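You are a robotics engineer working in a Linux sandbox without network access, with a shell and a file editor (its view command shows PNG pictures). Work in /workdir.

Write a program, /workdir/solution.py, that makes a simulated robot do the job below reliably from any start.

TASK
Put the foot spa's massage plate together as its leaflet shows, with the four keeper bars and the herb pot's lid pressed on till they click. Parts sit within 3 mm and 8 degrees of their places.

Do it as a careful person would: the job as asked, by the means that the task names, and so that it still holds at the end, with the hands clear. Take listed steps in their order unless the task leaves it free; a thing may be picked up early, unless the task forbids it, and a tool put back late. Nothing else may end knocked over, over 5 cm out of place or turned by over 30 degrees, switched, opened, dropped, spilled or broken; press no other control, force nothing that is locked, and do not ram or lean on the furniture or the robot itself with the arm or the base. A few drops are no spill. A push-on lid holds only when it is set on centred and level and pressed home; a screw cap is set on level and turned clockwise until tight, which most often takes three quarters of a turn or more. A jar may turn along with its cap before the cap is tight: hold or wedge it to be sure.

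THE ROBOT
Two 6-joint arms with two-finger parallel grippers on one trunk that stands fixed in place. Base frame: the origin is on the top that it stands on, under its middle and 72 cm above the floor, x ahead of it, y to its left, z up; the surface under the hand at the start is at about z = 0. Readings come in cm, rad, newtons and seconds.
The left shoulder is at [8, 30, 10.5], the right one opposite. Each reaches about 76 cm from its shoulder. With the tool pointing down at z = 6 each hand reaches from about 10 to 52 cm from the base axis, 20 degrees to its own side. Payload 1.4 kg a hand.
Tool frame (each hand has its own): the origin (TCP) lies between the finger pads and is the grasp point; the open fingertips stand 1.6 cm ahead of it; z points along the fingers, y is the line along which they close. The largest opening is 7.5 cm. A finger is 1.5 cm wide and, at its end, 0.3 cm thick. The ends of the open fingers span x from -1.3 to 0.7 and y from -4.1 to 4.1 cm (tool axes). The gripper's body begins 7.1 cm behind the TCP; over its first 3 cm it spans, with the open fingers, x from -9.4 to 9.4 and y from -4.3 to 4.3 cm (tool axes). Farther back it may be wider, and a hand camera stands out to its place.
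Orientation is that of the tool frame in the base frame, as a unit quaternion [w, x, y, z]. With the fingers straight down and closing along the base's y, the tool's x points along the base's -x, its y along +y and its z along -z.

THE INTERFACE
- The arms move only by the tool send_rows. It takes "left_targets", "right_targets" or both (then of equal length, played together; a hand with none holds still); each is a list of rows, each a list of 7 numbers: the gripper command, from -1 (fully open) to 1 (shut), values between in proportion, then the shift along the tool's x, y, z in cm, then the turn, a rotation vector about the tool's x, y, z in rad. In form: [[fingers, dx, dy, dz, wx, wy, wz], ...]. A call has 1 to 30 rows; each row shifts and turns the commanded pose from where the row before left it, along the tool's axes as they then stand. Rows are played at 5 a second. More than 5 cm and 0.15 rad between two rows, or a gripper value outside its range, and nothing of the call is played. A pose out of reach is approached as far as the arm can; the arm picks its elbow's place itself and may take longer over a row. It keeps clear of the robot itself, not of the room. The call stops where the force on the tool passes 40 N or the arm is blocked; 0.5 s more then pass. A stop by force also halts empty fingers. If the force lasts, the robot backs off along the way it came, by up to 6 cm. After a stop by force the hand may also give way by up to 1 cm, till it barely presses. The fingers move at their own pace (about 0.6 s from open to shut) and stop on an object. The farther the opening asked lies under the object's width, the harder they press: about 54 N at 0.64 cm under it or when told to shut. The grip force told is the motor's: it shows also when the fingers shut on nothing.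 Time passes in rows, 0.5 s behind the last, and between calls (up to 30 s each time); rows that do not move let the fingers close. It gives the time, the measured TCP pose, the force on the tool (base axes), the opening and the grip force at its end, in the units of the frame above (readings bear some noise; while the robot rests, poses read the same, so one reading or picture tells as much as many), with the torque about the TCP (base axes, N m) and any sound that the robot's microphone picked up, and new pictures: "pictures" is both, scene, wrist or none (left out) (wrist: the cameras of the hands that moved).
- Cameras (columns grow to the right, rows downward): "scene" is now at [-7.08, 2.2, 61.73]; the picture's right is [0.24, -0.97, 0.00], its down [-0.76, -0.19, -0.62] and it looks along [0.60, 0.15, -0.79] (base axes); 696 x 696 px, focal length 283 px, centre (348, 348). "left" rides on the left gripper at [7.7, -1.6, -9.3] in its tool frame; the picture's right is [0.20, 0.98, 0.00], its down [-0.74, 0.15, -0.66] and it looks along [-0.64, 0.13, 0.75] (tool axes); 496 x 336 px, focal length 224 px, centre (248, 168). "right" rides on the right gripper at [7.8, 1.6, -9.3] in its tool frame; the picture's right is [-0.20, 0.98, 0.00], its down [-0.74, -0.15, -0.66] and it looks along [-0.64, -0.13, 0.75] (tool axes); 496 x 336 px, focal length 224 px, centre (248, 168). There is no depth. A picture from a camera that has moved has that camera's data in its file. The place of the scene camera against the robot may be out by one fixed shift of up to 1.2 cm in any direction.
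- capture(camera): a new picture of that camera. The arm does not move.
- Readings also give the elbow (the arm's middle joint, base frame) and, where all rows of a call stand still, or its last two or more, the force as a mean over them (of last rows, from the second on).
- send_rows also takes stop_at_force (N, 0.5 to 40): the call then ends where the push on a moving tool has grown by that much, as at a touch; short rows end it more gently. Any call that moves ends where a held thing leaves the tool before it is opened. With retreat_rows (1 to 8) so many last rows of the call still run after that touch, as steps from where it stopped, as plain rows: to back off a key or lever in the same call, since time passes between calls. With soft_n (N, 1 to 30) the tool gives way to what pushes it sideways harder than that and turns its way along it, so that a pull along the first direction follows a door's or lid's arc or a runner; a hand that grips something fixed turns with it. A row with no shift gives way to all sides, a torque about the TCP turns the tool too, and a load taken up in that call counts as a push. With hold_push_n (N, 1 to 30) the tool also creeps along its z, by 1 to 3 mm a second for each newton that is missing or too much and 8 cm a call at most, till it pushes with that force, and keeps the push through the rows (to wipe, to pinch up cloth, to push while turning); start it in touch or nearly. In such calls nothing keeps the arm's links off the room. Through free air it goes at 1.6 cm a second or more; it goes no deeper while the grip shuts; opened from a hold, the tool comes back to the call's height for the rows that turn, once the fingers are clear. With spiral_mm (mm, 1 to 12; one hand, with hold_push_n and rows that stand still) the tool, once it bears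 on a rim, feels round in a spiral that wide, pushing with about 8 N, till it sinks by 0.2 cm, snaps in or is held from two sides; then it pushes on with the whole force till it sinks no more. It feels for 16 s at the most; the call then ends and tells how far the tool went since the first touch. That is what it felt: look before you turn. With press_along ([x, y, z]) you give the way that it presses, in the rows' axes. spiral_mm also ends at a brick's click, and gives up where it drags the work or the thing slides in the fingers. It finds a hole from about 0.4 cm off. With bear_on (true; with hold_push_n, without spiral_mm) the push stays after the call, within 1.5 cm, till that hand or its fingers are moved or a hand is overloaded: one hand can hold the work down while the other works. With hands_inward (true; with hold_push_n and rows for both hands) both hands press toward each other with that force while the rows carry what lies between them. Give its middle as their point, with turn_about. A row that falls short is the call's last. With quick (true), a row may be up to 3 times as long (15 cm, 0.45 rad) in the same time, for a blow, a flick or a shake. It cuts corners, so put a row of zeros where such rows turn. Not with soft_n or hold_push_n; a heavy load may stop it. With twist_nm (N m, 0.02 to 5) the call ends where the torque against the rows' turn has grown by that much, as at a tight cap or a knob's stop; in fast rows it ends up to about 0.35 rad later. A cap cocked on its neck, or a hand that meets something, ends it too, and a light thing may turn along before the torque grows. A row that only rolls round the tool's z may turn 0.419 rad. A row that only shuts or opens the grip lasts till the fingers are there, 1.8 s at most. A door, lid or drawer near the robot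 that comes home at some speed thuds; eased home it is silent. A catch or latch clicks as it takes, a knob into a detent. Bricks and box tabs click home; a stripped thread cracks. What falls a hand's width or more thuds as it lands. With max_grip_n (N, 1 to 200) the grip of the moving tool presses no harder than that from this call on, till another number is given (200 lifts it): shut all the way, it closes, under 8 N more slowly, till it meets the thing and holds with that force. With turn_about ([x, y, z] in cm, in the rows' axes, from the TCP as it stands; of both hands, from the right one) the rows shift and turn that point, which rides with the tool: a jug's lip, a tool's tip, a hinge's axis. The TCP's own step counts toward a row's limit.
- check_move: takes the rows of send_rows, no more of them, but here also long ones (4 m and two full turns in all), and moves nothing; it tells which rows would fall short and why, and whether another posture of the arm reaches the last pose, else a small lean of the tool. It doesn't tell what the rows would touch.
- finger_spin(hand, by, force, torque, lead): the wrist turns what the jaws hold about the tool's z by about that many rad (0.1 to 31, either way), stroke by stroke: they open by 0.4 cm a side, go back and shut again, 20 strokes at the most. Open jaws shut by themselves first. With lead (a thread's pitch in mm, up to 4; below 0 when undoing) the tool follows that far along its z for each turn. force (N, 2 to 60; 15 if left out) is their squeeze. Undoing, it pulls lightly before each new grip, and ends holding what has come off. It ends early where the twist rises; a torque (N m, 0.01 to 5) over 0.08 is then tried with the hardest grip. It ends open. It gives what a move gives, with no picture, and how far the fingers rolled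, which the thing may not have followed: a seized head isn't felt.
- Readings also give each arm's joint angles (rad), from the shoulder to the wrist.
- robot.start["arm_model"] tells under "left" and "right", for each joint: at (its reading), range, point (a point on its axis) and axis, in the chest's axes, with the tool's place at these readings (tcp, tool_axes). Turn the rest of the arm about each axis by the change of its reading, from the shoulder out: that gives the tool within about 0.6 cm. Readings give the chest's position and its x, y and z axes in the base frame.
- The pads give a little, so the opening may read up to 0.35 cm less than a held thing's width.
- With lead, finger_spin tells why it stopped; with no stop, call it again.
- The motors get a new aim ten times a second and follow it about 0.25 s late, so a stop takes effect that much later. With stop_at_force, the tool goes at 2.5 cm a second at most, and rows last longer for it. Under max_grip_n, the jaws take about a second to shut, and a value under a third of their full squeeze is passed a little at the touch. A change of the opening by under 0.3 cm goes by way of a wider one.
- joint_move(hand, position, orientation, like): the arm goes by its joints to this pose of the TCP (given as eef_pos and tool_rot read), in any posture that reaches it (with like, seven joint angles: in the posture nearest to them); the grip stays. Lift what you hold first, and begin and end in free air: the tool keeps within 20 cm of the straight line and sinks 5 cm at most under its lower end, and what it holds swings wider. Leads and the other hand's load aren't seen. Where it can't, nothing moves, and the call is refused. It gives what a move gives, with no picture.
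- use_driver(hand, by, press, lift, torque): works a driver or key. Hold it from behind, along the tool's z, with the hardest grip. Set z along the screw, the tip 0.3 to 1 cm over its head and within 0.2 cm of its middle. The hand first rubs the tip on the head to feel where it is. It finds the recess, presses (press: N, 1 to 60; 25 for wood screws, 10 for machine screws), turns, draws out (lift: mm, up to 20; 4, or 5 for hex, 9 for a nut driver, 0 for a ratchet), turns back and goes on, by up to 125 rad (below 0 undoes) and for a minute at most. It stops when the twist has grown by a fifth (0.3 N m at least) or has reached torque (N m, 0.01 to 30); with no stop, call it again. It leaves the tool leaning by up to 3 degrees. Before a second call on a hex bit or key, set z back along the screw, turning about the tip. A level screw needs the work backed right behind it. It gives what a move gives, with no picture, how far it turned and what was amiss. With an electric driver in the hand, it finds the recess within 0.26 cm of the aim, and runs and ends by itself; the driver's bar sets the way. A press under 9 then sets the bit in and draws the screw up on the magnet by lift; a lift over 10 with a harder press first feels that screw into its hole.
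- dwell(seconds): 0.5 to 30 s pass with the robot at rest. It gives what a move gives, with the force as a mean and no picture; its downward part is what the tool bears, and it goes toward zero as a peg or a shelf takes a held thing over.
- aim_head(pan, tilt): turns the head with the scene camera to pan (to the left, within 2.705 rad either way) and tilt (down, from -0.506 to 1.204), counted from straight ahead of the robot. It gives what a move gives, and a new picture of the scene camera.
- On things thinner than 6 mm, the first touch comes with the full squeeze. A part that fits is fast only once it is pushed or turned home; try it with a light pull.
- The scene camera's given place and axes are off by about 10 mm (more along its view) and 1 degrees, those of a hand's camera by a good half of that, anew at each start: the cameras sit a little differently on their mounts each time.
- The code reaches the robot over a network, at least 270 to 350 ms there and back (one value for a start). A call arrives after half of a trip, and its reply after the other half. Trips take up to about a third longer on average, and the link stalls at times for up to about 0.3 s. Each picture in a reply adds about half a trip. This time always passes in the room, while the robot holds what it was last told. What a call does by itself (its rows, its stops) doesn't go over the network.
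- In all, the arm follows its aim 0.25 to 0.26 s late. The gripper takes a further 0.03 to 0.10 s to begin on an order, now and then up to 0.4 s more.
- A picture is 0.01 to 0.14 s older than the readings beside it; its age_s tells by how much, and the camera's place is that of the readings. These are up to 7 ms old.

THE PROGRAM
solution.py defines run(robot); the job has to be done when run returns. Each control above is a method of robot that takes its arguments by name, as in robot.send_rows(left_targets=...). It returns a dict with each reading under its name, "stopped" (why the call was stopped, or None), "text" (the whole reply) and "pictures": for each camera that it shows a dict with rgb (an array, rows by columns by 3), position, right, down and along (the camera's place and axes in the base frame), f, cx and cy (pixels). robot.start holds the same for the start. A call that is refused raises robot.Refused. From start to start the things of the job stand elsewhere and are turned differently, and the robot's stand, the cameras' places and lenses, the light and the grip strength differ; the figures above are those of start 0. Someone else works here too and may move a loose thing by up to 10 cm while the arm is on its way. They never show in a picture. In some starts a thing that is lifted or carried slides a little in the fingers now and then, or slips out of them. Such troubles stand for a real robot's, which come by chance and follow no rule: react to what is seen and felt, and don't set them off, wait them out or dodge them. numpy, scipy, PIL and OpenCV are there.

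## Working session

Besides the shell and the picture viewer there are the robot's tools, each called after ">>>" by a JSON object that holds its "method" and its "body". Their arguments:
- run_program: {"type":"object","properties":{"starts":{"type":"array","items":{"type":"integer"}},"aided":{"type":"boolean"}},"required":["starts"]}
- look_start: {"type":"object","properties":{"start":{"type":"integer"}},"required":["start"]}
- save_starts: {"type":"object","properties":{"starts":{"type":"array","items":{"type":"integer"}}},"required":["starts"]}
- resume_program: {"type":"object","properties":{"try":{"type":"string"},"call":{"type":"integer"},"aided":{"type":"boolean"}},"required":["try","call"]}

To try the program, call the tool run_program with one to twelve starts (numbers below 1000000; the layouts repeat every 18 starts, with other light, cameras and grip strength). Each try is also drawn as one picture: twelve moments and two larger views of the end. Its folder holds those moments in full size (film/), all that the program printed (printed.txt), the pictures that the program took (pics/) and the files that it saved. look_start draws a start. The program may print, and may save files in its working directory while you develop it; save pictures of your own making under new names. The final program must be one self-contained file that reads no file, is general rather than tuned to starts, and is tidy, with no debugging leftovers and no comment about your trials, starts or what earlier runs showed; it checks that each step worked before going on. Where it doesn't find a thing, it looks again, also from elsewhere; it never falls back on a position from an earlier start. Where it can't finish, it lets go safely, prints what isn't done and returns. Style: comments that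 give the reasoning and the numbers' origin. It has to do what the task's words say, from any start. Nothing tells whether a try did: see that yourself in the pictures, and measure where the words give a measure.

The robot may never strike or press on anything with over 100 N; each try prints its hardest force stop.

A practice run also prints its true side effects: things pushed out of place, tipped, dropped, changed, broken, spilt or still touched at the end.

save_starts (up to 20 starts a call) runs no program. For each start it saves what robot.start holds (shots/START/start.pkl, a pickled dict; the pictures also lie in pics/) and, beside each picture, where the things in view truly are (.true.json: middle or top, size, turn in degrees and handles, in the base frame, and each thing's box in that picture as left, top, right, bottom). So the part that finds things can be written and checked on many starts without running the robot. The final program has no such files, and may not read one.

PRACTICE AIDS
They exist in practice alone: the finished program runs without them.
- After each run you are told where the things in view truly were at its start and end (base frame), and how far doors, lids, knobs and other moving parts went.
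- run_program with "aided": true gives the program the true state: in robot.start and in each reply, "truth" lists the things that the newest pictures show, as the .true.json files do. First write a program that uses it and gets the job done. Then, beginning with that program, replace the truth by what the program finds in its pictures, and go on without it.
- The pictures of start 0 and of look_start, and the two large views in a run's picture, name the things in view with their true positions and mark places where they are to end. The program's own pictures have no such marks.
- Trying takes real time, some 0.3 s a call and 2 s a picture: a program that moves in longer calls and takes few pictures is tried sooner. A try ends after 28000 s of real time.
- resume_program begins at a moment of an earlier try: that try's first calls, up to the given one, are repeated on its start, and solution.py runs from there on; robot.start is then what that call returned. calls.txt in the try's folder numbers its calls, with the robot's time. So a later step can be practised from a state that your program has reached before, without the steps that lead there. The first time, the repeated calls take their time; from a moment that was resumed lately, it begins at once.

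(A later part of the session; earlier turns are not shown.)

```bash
        if unsure or fit.share < 0.7 and fit.count > 100:
            guesses = [view.T @ pose(EZ * depth, rot(EZ * roll * DEG)) @ inv(view.T) @ self.plate
                       for depth in (-1.5, 0, 1.5) for roll in ((-6, -3, 0, 3, 6) if unsure else (0,))]
            fit = max(fit, locate(view, model, self.plate, prior, guesses, 60 if unsure else 20, 6),
                      key=lambda fit: fit.share)
        # Right fits bear out 70 to 95 % of the samples, wrong ones about half.
        if fit.share < 0.65 or fit.count < (200 if unsure else 80):
            return False
        true = self.plate @ inv(fit.T) @ tool
        arm.residual = arm.body.learn(arm.q, true, lever @ inv(fit.information) @ lever.T)
        view.T = arm.tool @ arm.mount
        return True

    def ways_to_lie(self, kind, T):
        """Groups of (pose, doubt of its height, doubt of its tilt) for a part near T, the likeliest first."""
        along = T[:3, 2 if kind.lies else 0]
        level = self.rested(kind, level_pose(kind, T[:3, 3], np.arctan2(along[1], along[0])))
        along = level[:3, 2 if kind.lies else 0]
        across = np.cross(EZ, along)

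        def leaned(axis, tilt):
            return nudged(level, np.r_[0, 0, 0, axis * tilt * DEG])

        x, y, _ = apply(inv(self.plate) @ level, kind.balls[:, :3]).T
        outside = off_board(x, y)
        if outside.min() < 0.7 and outside.max() > -0.7:     # a part across the board's edge may lean
            edge = np.argmax([x.mean() - BOARD_X[1], BOARD_X[0] - x.mean(), y.mean() - BOARD_Y[1], BOARD_Y[0] - y.mean()])
            down = self.plate[:3, :3] @ (EX, -EX, EY, -EY)[edge]
            if kind is BAR:
                leans = [leaned(across * np.sign(along @ down) * pitch - along * np.sign(across @ down) * roll, 1)
                         for pitch, roll in ((4, 0), (7, 0), (4, 12), (3, 24))]
            else:
                leans = [leaned(np.cross(EZ, down), tilt) for tilt in (15, 24, 33)]
            yield [(level, 0.5, 1)] + [(self.rested(kind, lean), 0.5, 8) for lean in leans]
        else:
            yield [(level, 0.25, 1)]
        if (beyond(np.abs(x) - 8.5, np.abs(y) - 26.5) < 0).any():     # fallen on the plate or the cradles
            axes = (across,) if kind.lies or kind is BAR else (across, along)
            leans = [level] + [leaned(axis, tilt * (10 if kind is BAR else 22)) for axis in axes for tilt in (-1, 1)]
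            yield [(shifted(lean, EZ * rise), 1, 12) for lean in leans for rise in (0.7, 2, 3.3)]

    def sight(self, arm, part, view):
        """Fits a loose part near where it is expected; tells whether it is there."""
        kind = part.kind
        view.screens += [(shape, inv(view.T) @ self.plate, 0.05) for shape in (CRADLES, PLATE)]
        # The survey tells a bar's yaw to 3 degrees, a roller's to 12; the lid's holes repeat every 60.
        yaws = range(-30, 30, 10) if kind is LID else (-12, -6, 0, 6, 12) if kind.lies else (0,) if kind.round else (-4, 0, 4)
        fit = None
        for group in self.ways_to_lie(kind, part.T):
            fits = [locate(view, kind.shape, T, spread([1.5, 1.5, height], [tilt, tilt, 40]),
                           [nudged(T, np.r_[0, 0, 0, T[:3, 2] * yaw * DEG if kind is LID else EZ * yaw * DEG]) for yaw in yaws],
                           32, 3) for T, height, tilt in group]
            on_ground = fit is None or merit(fit) > max(map(merit, fits)) - 0.2
            if fit is None or not on_ground:
                fit = max(fits, key=merit)
            if fit.share > 0.8:
                break
        if fit.share < 0.6 or fit.count < 30:
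            return False
        # What a part on the ground seems to lack or exceed in height is the arm's error.
        drop = self.rested(kind, fit.T)[2, 3] - fit.T[2, 3]
        drop *= on_ground and abs(drop) < 0.5 and not kind.lies and not view.fixed
        part.T = shifted(fit.T, EZ * drop)
        arm.residual[2] += drop
        part.upright = kind is not BAR or self.shows_top(view, fit.T)
        return True

    @staticmethod
    def shows_top(view, T):
        """Whether the face that a bar turns up has the plain holes of its top."""
        points = apply(inv(view.T) @ T, BAR.shape.spots[:, :3])
        _, depth = find_spots(view.rgb, view.pixels(points), 0.85 * view.f * BAR.shape.spots[:, 3] / points[:, 2], 2)
        return depth.max() > 0.1

    @staticmethod
    def find_in_hand(arm, view, first_hold):
        """Updates the held part's pose in the hand, where it may have slid or swung; tells if it was seen."""
        kind, tool = arm.load.kind, arm.tool
        expected, axes = tool @ arm.hold, tool[:3, :3]
        fit = locate(view, kind.shape, expected, spread([0.2, 0.06, 0.15], [2, 3, 2], axes), [expected], 6, 2)
        if fit.share < 0.9:
            pinch = pose(EZ * 1.2)
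            guesses = [tool @ pinch @ pose(EZ * depth, rot(EY * pitch * DEG)) @ inv(pinch) @ first_hold
                       for depth in (-0.4, 0.2, 0.8) for pitch in range(-32, 33, 8)]
            wide = locate(view, kind.shape, tool @ first_hold, spread([1, 0.06, 0.6], [2, 20, 2], axes), guesses, 25, 8)
            if merit(wide) > merit(fit) + 0.2:
                fit = wide
        if fit.share > 0.5:
            arm.hold = inv(tool) @ fit.T
        return fit.share > 0.5

    @staticmethod
    def is_on(seat, T):
        """Within the task's 3 mm and 8 degrees; one camera tells depth, here mostly height, less well."""
        miss = twist_between(seat.kind.like(seat.T, T), T)
        turn = np.cross(miss[3:], T[:3, 0]) if seat.kind is BAR else miss[3:]
        return norm(miss[:3] * [1, 1, 0.7]) < 0.3 and norm(turn) < 5.5 * DEG

    def shows_seated(self, view, seat, T):
        """Whether the picture shows a part in the seat, turned about as T is."""
        T = seat.kind.like(seat.T, T)
        view.screens.append((PLATE, inv(view.T) @ self.plate, 0))
        fit = locate(view, seat.kind.shape, T, spread(0.4, 5), [T], 8, 2)
        return fit.share > 0.6 and self.is_on(seat, fit.T)

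    # ---- Free places.

    def stages(self, part):
        """Poses on the free mat before the plate in which to put a part down for a better grip."""
        kind = part.kind
        yaws = np.arange(0, 360, 30 if kind is BAR or kind.lies else 360) * DEG
        poses = np.array([self.plate @ level_pose(kind, (x, y, kind.height), yaw)
                          for x in (-19, -17, -14.5) for y in range(-24, 25, 4) for yaw in yaws])
        gap = clearance(poses, kind.balls, self.blocks(part) + self.ground[2:])
        return poses[gap >= min(1.2, gap.max())]
E
cat > src/k_job.py <<'E'
from j_bench import *
# --------------------------------------------------------------------------------------
# The job.
# --------------------------------------------------------------------------------------

DETOUR = 8                           # the cost of putting a part down and gripping it anew
ROLL = 57 * DEG                      # a bar tipped past 45 degrees falls on its next face
PATIENCE = 8                         # troubles in a row after which the job is given up


class Job:
    def __init__(self, robot):
        self.robot = robot
        self.arms = [Arm(robot, side) for side in ("left", "right")]
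        self.busy = None                 # the arm that is over the table
        self.bench = self.scene = self.white = None

    # ---- Getting about.

    def make_way(self, arm):
        """Only one arm works at a time; the other one waits beside the table."""
        if self.busy not in (None, arm):
            self.go(self.busy, self.busy.park)
        self.busy = arm

    def go(self, arm, T):
        self.make_way(arm)
        arm.travel(T, self.bench.ground + self.bench.blocks(), self.bench.clutter)

    def viewpoint(self, arm, target, roll, distance):
        """Takes the hand to where it points at the target, rolled by about that much, if it can."""
        poses = np.array([arm.leaning(target, pitch * DEG, (roll + more) * DEG) @ pose(-EZ * distance)
                          for pitch in range(-20, 50, 8) for more in (0, -20, 20)])
        cost = awkwardness(arm, poses, OPEN, self.bench.clutter, self.bench.blocks())
        if np.isfinite(cost.min()):
            arm.opening = OPEN
            self.go(arm, poses[cost.argmin()])
        return np.isfinite(cost.min())

    # ---- Finding things.

    def begin(self):
        """Swings both arms aside and finds the plate; the head looks again from other angles if need be."""
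        rows = {}
        for arm in self.arms:
            rows.update(arm.rows(list(arm.body.forward(np.linspace(arm.q, arm.body.inverse(arm.park), 21)))[1:]))
        reply = self.robot.send_rows(**rows)
        for arm in self.arms:
            arm.read(reply)
            arm.aim = arm.reading if reply["stopped"] or "out of reach" in reply["text"] else arm.park
        for pan, tilt in ((0, 1), (0.3, 0.9), (-0.3, 0.9), (0, 0.7), (0, 1.2)):
            view = View(self.robot.aim_head(pan=pan, tilt=tilt)["pictures"]["scene"])
            plate = find_plate(view)
            if plate is not None:
                self.bench, self.scene, self.white = Bench(plate), view.T, white_of(view, plate)
                return
        raise Trouble("the massage plate was not found")

    def survey(self):
        """Finds all loose parts anew with the scene camera."""
        self.make_way(None)
        links = []
        for arm in self.arms:
            joints = arm.body.joints(arm.q)
            links += [(pose((a + b) / 2, turn_between(EZ, b - a)), (4, 4, 0, norm(b - a) / 2 + 3))
                      for a, b in zip(joints, joints[1:])]
        self.bench.loose = []
        self.bench.spot(View(self.robot.capture(camera="scene")["pictures"]["scene"], self.scene), self.white, links)

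    def calibrate(self, arm):
        """Looks at the plate with the wrist in different postures, which shows the joints' errors."""
        for roll, y in ((0, 0), (65, 5), (-65, -5), (30, -3), (-30, 3), (0, 0)):
            if len(arm.body.sightings) < 3 and self.viewpoint(arm, apply(self.bench.plate, (0, y, WALL)), roll, 10):
                self.bench.look(arm)
        if len(arm.body.sightings) < 2:
            raise Trouble(f"the {arm.side} camera does not find the plate")

    def search(self, kind):
        """Looks over the table with the hands' cameras for a part that the scene camera does not show."""
        for x, y in ((14, 42), (20, 12), (50, 34), (42, 8)):
            for arm in sorted(self.arms, key=lambda arm: arm is not self.busy):
                self.calibrate(arm)
                if self.viewpoint(arm, (x, y * np.sign(arm.body.base[1, 3]), 0), 0, 15):
                    self.bench.spot(self.bench.look(arm), arm.white)
                if self.bench.missing(kind) < len(self.bench.free(kind)):
                    return
        raise Trouble(f"no {kind.name} was found")

    # ---- Planning.

    def putting(self, arm, kind, grips, but=None):
        """For each grip, the cost of bringing a part so held to each free seat."""
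        bench = self.bench
        return np.array([best_grips(arm, kind, seat.T, grips, LEAVE_GAP, bench.ground, bench.blocks(but))[0]
                         for seat in bench.free(kind)])

    def onward(self, part):
        """For each arm and grip, the least cost of seating the part; and the most that is worth paying."""
        costs = {arm: self.putting(arm, part.kind, part.kind.grips, part).min(axis=0) for arm in self.arms}
        best = min(cost.min() for cost in costs.values())
        if not np.isfinite(best):
            raise Trouble(f"no hand can reach a seat with a {part.kind.name}")
        return costs, best + DETOUR

    def plan(self, part, arms, near=None):
        """The best (cost, arm, tool pose) for taking the part, with an eye to seating it."""
        bench, kind = self.bench, part.kind
        onward, limit = self.onward(part)
        plans = []
        for arm in arms:
            cost, poses = best_grips(arm, kind, part.T, kind.grips, TAKE_GAP, bench.ground, bench.blocks(part), near)
            cost += (np.minimum(onward[arm], limit) if part.upright else 0) + 1.0 * (arm is not self.busy)
            plans.append((cost.min(), arm, poses[cost.argmin()]))
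        return min(plans, key=lambda plan: plan[0])

    def allowed_plan(self, part, arms, near=None):
        """The best arm and tool pose that the robot's guard lets pass."""
        bench = self.bench
        for _ in range(12):
            cost, arm, T = self.plan(part, arms, near)
            if not np.isfinite(cost):
                break
            self.make_way(arm)
            arm.opening = part.kind.width + TAKE_GAP
            if arm.is_allowed(shifted(T, way_out(T) * STANDOFF), T, bench.ground + bench.blocks(), bench.clutter):
                return arm, T
            arm.failures.append(T)
        return None, None

    # ---- Handling.

    def approach(self, part):
        """Brings a hand over the part and finds it exactly; gives the arm and the pose for gripping."""
        arm, T = self.allowed_plan(part, self.arms)
        for _ in range(5):
            if arm is None:
                break
            if len(arm.body.sightings) < 2:
                self.calibrate(arm)
                arm, T = self.allowed_plan(part, self.arms)
                continue
            arm.opening = OPEN
            self.go(arm, shifted(T, way_out(T) * STANDOFF))
            if not self.bench.sight(arm, part, self.bench.look(arm)):
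                self.bench.misses.append((part.kind, part.T[:3, 3]))
                self.bench.loose.remove(part)
                arm.failures.append(T)
                raise Trouble(f"the {part.kind.name} is not where it was seen")
            before, looked = T, arm
            arm, T = self.allowed_plan(part, [arm], arm.tool)
            if arm is None:
                arm, T = self.allowed_plan(part, self.arms)
            # The look holds good only for about the same posture of the arm.
            if arm is looked and norm(twist_between(before, T) / np.repeat([4, 0.6], 3)) < 1:
                return arm, T
        raise Trouble(f"no hand can get a grip on the {part.kind.name}")

    def take(self, arm, part, T):
        kind, out = part.kind, way_out(T)
        arm.failures.append(T)           # till it has proved good
        arm.opening = kind.width + TAKE_GAP
        arm.settle(shifted(T, out * 2 * kind.height), 0.15)
        arm.glide((shifted(T, -0.05 * EZ), 0.3))
        if arm.tool[2, 3] - T[2, 3] > 0.4:
            raise Trouble(f"the fingers met something beside the {kind.name}")
        arm.set_fingers(0)
        if abs(arm.width - kind.width) > 0.4:
            raise Trouble(f"the fingers missed the {kind.name}")
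        arm.failures.pop()
        self.bench.loose.remove(part)
        # The shut fingers centre the part and square it to their faces.
        hold = inv(arm.tool) @ part.T
        axis = hold[:3, 2 if kind.round else 0]
        square = turn_between(axis, axis * [1, 0, 1])
        if kind is BAR:
            side = square @ hold[:3, 1]
            square = turn_between(side, EY * np.sign(side[1])) @ square
        arm.load, arm.hold = part, pose(hold[:3, 3] * [1, 0, 1], square @ hold[:3, :3])
        arm.glide((shifted(T, EZ * 2), 0.5), (shifted(T, EZ * STANDOFF), 1.3))

    def present(self, arm, seat, first_hold):
        """Lines the held part up just above its seat; gives the tool's pose for the seat, or None."""
        bench, kind = self.bench, seat.kind
        hover = EZ * (kind.entry + 0.5)
        planned, low = None, False
        for _ in range(7):
            # A part that has shifted much in the fingers calls for another posture, and another look.
            if planned is None or norm(twist_between(planned, arm.hold) / np.repeat([0.5, 0.12], 3)) > 1:
                cost, (T,) = best_grips(arm, kind, seat.T, inv(arm.hold)[None], LEAVE_GAP, bench.ground, bench.blocks())
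                if not np.isfinite(cost[0]):
                    return None
                self.go(arm, shifted(T, hover + 1.7 * EZ))
                planned, low = arm.hold, False
            else:
                arm.settle(shifted(T, hover), 0.1)
                low = True
            view, before = bench.look(arm), arm.hold
            if not bench.find_in_hand(arm, view, first_hold):
                return None
            T = kind.like(seat.T, arm.tool @ arm.hold) @ inv(arm.hold)
            if low and norm(twist_between(before, arm.hold) / np.repeat([0.2, 0.05], 3)) < 1:
                if not arm.is_at(shifted(T, hover), 0.06):
                    arm.settle(shifted(T, hover), 0.06)
                return T
        return None

    @staticmethod
    def lower(arm, kind, T):
        """Lowers the held part into its seat; tells whether it got there, and clicked if it should.

        The arm is soft, about 14 N for each cm that its aim lies too deep, so the aim sets the push:
        4 N for a part that just drops in, and up to 22 N for one that has to click.
        """
        snaps = arm.snaps
        depths = (0.3, 0.6, 0.9, 1.2, 1.6) if kind.clicks else (0.25, 0.55)
        for level in [kind.entry - 0.9] * (kind.entry > 1.5) + [-depth for depth in depths]:
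            arm.glide((shifted(T, EZ * level), 0.25))
            height = arm.tool[2, 3] - T[2, 3]
            if arm.snaps > snaps or not kind.clicks and level < 0 and height < 0.25:
                return True
            if height > max(level, 0) + 0.55 and not -0.5 < level < 0:
                break
        return False

    def let_go(self, arm):
        """Eases the push, opens the fingers and draws them out; gives the part's pose."""
        T, kind = arm.tool, arm.load.kind
        arm.load = None
        arm.glide((T, 0.3))
        arm.set_fingers(arm.width + LEAVE_GAP + 0.1)
        arm.glide((shifted(T, way_out(T) * (kind.height + 1.2)), 0.5))
        arm.opening = OPEN
        arm.glide((shifted(T, way_out(T) * STANDOFF), 1))
        return T @ arm.hold

    def seat(self, arm):
        """Puts the held part in a free seat; tells whether it has let go of it there."""
        bench, part, first_hold = self.bench, arm.load, arm.hold
        kind = part.kind
        cost = self.putting(arm, kind, inv(arm.hold)[None])[:, 0]
        if not part.upright or cost.min() > self.onward(part)[1] + 2:
            return False
        seat = bench.free(kind)[cost.argmin()]
        for _ in range(3):
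            T = self.present(arm, seat, first_hold)
            if T is None:
                break
            if self.lower(arm, kind, T):
                part.T = self.let_go(arm)
                seat.filled = bench.shows_seated(bench.look(arm), seat, part.T) or kind.clicks
                if not seat.filled:
                    bench.loose.append(part)
                return True
            print(f"the {kind.name} did not go in; lifting it for another try")
            arm.glide((shifted(T, EZ * (kind.entry + 2.2)), 0.5))
        return False

    def set_down(self, arm):
        """Puts the held part on the mat where it can best be taken again; a bar is rolled on if need be."""
        bench, part = self.bench, arm.load
        kind, blocks = part.kind, bench.blocks()
        stages = bench.stages(part)
        tipped = stages if part.upright else shifted(stages @ turns(0, ROLL), 0.75 * EZ)
        # A part that sits too askew in the fingers is put down leaning, and drops level.
        for pitch in (0, -14, 14, -28, 28):
            grip = turns(1, pitch * DEG) @ arm.hold
            spins = kind.spins[::len(kind.spins) // 24] if kind.round else np.eye(4)[None]
            poses = tipped[:, None] @ spins @ inv(grip)
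            cost = awkwardness(arm, poses, kind.width + LEAVE_GAP, bench.ground, blocks)
            if np.isfinite(cost.min()):
                break
        else:
            raise Trouble(f"there is no place to put the {kind.name} down")
        poses, cost = poses[np.arange(len(cost)), cost.argmin(axis=1)], cost.min(axis=1)
        onward = self.onward(part)[0]
        choice = [i for i in np.argsort(cost)[:40:2] if np.isfinite(cost[i])]
        later = [min((best_grips(other, kind, stages[i], kind.grips, TAKE_GAP, bench.ground, blocks)[0]
                      + onward[other]).min() for other in self.arms) for i in choice]
        best = choice[np.argmin(cost[choice] + np.minimum(later, 99))]
        T = poses[best]
        if part.upright:
            T = bench.rested(kind, T @ arm.hold) @ inv(arm.hold)
        self.go(arm, shifted(T, 3 * EZ))
        bench.look(arm)
        arm.settle(shifted(T, 0.8 * EZ), 0.3)
        arm.glide((shifted(T, -0.2 * EZ), 0.25))
        part.T, part.upright = stages[best], True
        bench.loose.append(part)
        self.let_go(arm)

    def press(self, seat):
        """Presses on a seated part with the shut fingertips; tells whether it clicked."""
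        bench, kind = self.bench, seat.kind
        grips = np.array(grips_at([(0, 0, kind.height)], (0, 0, 1.64)))
        plans = [(arm, *best_grips(arm, kind, seat.T, grips, -kind.width, bench.ground, bench.blocks(seat)))
                 for arm in self.arms]
        arm, cost, poses = min(plans, key=lambda plan: plan[1].min() + (plan[0] is not self.busy))
        T = poses[cost.argmin()]
        if not np.isfinite(cost.min()):
            return False
        self.calibrate(arm)
        arm.opening = OPEN
        self.go(arm, shifted(T, STANDOFF * EZ))
        part = Part(kind, seat.T)
        if not bench.sight(arm, part, bench.look(arm)) or norm(part.T[:2, 3] - seat.T[:2, 3]) > 0.4:
            seat.filled = False
            bench.loose.append(part)
            return True
        arm.set_fingers(0)
        arm.settle(shifted(T, EZ), 0.1)
        clicked = self.lower(arm, kind, T)
        arm.glide((shifted(T, STANDOFF * EZ), 0.7))
        return clicked

    # ---- The whole.

    def unclicked(self):
        """How many of the seated parts that clicked have been heard to come off again."""
        return sum(seat.kind.clicks for seat in self.bench.filled()) - sum(arm.snaps - arm.pops for arm in self.arms)

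    def secure(self):
        """Presses the parts that should have clicked, the nearest to the hand first, till all have."""
        place = (self.busy or self.arms[0]).tool[:3, 3]
        for seat in sorted(self.bench.filled(), key=lambda seat: norm(seat.T[:3, 3] - place)):
            if seat.kind.clicks and self.unclicked() > 0:
                self.press(seat)
        if self.unclicked() > 0:
            raise Trouble("a part does not click home")

    def fit_one(self, kind):
        """Takes one part of this kind a step further: into its seat, or to a better place."""
        bench = self.bench
        if bench.missing(kind) == len(bench.free(kind)):
            self.search(kind)
        part = min((part for part in bench.loose if part.kind is kind), key=lambda part: self.plan(part, self.arms)[0])
        arm, T = self.approach(part)
        for seat in bench.free(kind):    # it may have fallen into its seat
            if part.upright and bench.is_on(seat, part.T):
                seat.filled = True
                bench.loose.remove(part)
                return
        self.take(arm, part, T)
        if not self.seat(arm):
            self.set_down(arm)

    def recover(self):
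        """Frees the hand, and finds out anew where everything lies."""
        arm, bench = self.busy, self.bench
        known = list(bench.loose)
        if arm:
            if arm.load and arm.width < arm.load.kind.width - 0.5:
                fallen, arm.load = arm.load, None
                known.append(Part(fallen.kind, bench.rested(fallen.kind, arm.tool @ arm.hold)))
            if not arm.load:
                arm.set_fingers(arm.width + LEAVE_GAP)
            arm.glide((shifted(arm.tool, EZ * np.clip(9 - arm.tool[2, 3], 1, STANDOFF)), 0.6))
            if arm.load:
                self.set_down(arm)
        self.survey()
        # Pale parts do not stand out on the plate: they are looked for where they were last.
        for part in known:
            if bench.missing(part.kind) > 0 and all(norm(part.T[:3, 3] - other.T[:3, 3]) > 2.5 for other in bench.loose):
                bench.loose.append(part)

    def work(self):
        self.begin()
        self.survey()
        bench, upset = self.bench, False
        most, idle = 0, 0
        while idle < PATIENCE and (upset or self.unclicked() > 0 or len(bench.filled()) < len(bench.seats)):
            try:
                if upset:
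                    self.recover()
                    upset = False
                elif self.unclicked() > 0:
                    self.secure()
                else:
                    self.fit_one(next(seat.kind for seat in bench.seats if not seat.filled))
                    idle += 0.5
            except (Trouble, self.robot.Refused) as trouble:
                print("trouble:", trouble)
                upset, idle = True, idle + 1
            if len(bench.filled()) > most:
                most, idle = len(bench.filled()), 0
                for arm in self.arms:
                    arm.failures = []

    def finish(self):
        """Leaves nothing in the fingers and the hands clear of everything."""
        arm = self.busy
        if arm and arm.load:
            # Straight down, till the part rests on whatever lies below.
            T = self.bench.rested(arm.load.kind, arm.tool @ arm.hold) @ inv(arm.hold)
            try:
                arm.play(arm.line((T, 0.3)), stop_at_force=12)
            except Trouble:
                pass
            self.let_go(arm)
        self.make_way(None)

    def report(self):
        if not self.bench:
            print("not done: nothing was fitted")
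            return
        left = [f"{len(self.bench.free(kind))} x {kind.name}" for kind in STEPS if self.bench.free(kind)]
        left += ["pressing home a part that came loose"] * (self.unclicked() > 0)
        print("not done: " + ", ".join(left) if left else "done: all parts are in place, and the bars and the lid clicked")


def run(robot):
    job = Job(robot)
    for stage in (job.work, job.finish):
        try:
            stage()
        except (Trouble, robot.Refused) as trouble:
            print("trouble:", trouble)
    job.report()
E
git init -q . 2>/dev/null; mv src/j_job.py src_010/j_job_old.py
cat > build.py <<'E'
import glob,re
head=open('/workdir/src/head.txt').read()
out=head+'\n\n'.join(re.sub(r'^from [a-z]_\w+ import \*\n','',open(f).read(),flags=re.M).strip('\n')+'\n' for f in sorted(glob.glob('/workdir/src/[a-z]_*.py')))
open('/workdir/sol.py','w').write(out)
E
cat > src/head.txt <<'E'
"""Puts the foot spa's massage plate together in the order of its leaflet.

The scene camera finds the plate and the loose parts by colour.  The arms' readings are off by more
than the parts' clearances, so each hand's camera fits a model of the plate to its pictures, which
tells where the hand truly is, and a model of the part, which tells how that lies in the fingers.
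Each part is lined up over its seat and lowered, or pressed till it clicks, and then looked at.
After a slip, a miss or a stop, the table is surveyed again and the step is repeated.
"""
E
python3 build.py; python3 -c "import sol"; wc -l sol.py
```

```text
1839 sol.py
```

```bash
cd /workdir; ls; wc -l src/*; cat build.py; cat dev.py
```

```text
__pycache__
ba.py
build.py
cal0.pkl
cal_finger.py
cal_parts.py
cal_plate.py
cal_run.py
cm.pkl
dd.py
dev.py
dv.py
em0.py
em1.py
em2.py
em3.py
ex.py
fing.pkl
fr.py
kin.py
lg.py
pics
runs
sc.py
scenes.pkl
shots
sol.py
solution.py
src
src_010
start0
t1.py
t10.py
t11.py
t2.py
t3.py
t4.py
t5.py
t6.py
t7.py
t8.py
t9.py
tr.py
v
vf.py
views.pkl
views.py
vw.py
x1.py
x2.py
      0 src/__pycache__
     70 src/a_geo.py
    302 src/b_fit.py
    177 src/c_shapes.py
     77 src/d_chain.py
     55 src/e_body.py
    150 src/f_room.py
    193 src/g_arm.py
     45 src/h_plan.py
      8 src/head.txt
    103 src/i_survey.py
    235 src/j_bench.py
    417 src/k_job.py
   1832 total
import glob,re
head=open('/workdir/src/head.txt').read()
out=head+'\n\n'.join(re.sub(r'^from [a-z]_\w+ import \*\n','',open(f).read(),flags=re.M).strip('\n')+'\n' for f in sorted(glob.glob('/workdir/src/[a-z]_*.py')))
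open('/workdir/sol.py','w').write(out)
import os; os.environ["OMP_NUM_THREADS"]="1"; os.environ["OPENBLAS_NUM_THREADS"]="1"
import sys,pickle,time,traceback; sys.path.insert(0,'/workdir/src'); sys.path.insert(0,'/workdir')
from j_job import *
import tr
cv2.setNumThreads(1)
class Spy:
    def __init__(s,robot): s.r=robot;s.start=robot.start;s.Refused=robot.Refused;s.f=open('log.pk','wb');s.n=0;s.last=robot.start;s.dump(('start',robot.start));s.truth=robot.start.get('truth');s.t=0
    def dump(s,x): pickle.dump(x,s.f);s.f.flush()
    def __getattr__(s,name):
        def call(**kw):
            r=getattr(s.r,name)(**kw);s.n+=1;s.dump(('call',s.n,name,kw,r));s.last=r;s.t=r.get('t',s.t)
            if r.get('truth'): s.truth=r['truth']
            extra=[f'{k}: {v}' for k,v in r.items() if 'reach' in k or 'sound' in k or 'heard' in k or k=='stopped' and v]
            if extra or 'click' in r['text'] or 'thud' in r['text']: say(f'  [{s.n} t{s.t}]',*extra,*[l for l in r['text'].split('\n') if ('click' in l or 'thud' in l) and not extra])
            return r
        return call
F=[None]
def say(*a):
    if F[0] is None: F[0]=open('notes.txt','w')
    print(*a,file=F[0],flush=True)
def tw(e): return '('+' '.join(f'{x:.1f}' for x in e[:3]*10)+' | '+' '.join(f'{x:.1f}' for x in e[3:]/DEG)+')'
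def note(self,what,arm,*a):
    s=self.robot
    if what in('fix','sight','hand','check'):
        view,shape,fit,exp=a;name='plate' if shape is PLATE else [k.name for k in tr.KINDS.values() if k.shape is shape][0]
        s.dump(('fit',s.n,what,arm.side,name,view.T,fit.T,exp,arm.mount,arm.width,fit.share))
        say(f'  {s.n} {what} {arm.side[0]} {fit.share:.2f}/{fit.count}',tw(twist_between(exp,fit.T)) if what!='hand' else tw(twist_between(inv(arm.tool)@exp,inv(arm.tool)@fit.T)))
    elif what=='at grip': say('  at grip',tw(twist_between(a[0],arm.tool)),arm.force)
    elif what=='miss': say('  miss',tw(a[0]))
    else: say(' ',what,*a)
Job.note=note
_settle=Arm.settle
def settle(self,T,*a,**k):
    n=self.robot.n;_settle(self,T,*a,**k);say(f'  settled in {self.robot.n-n}',tw(twist_between(T,self.tool)))
Arm.settle=settlewc: src/__pycache__: Is a directory
```

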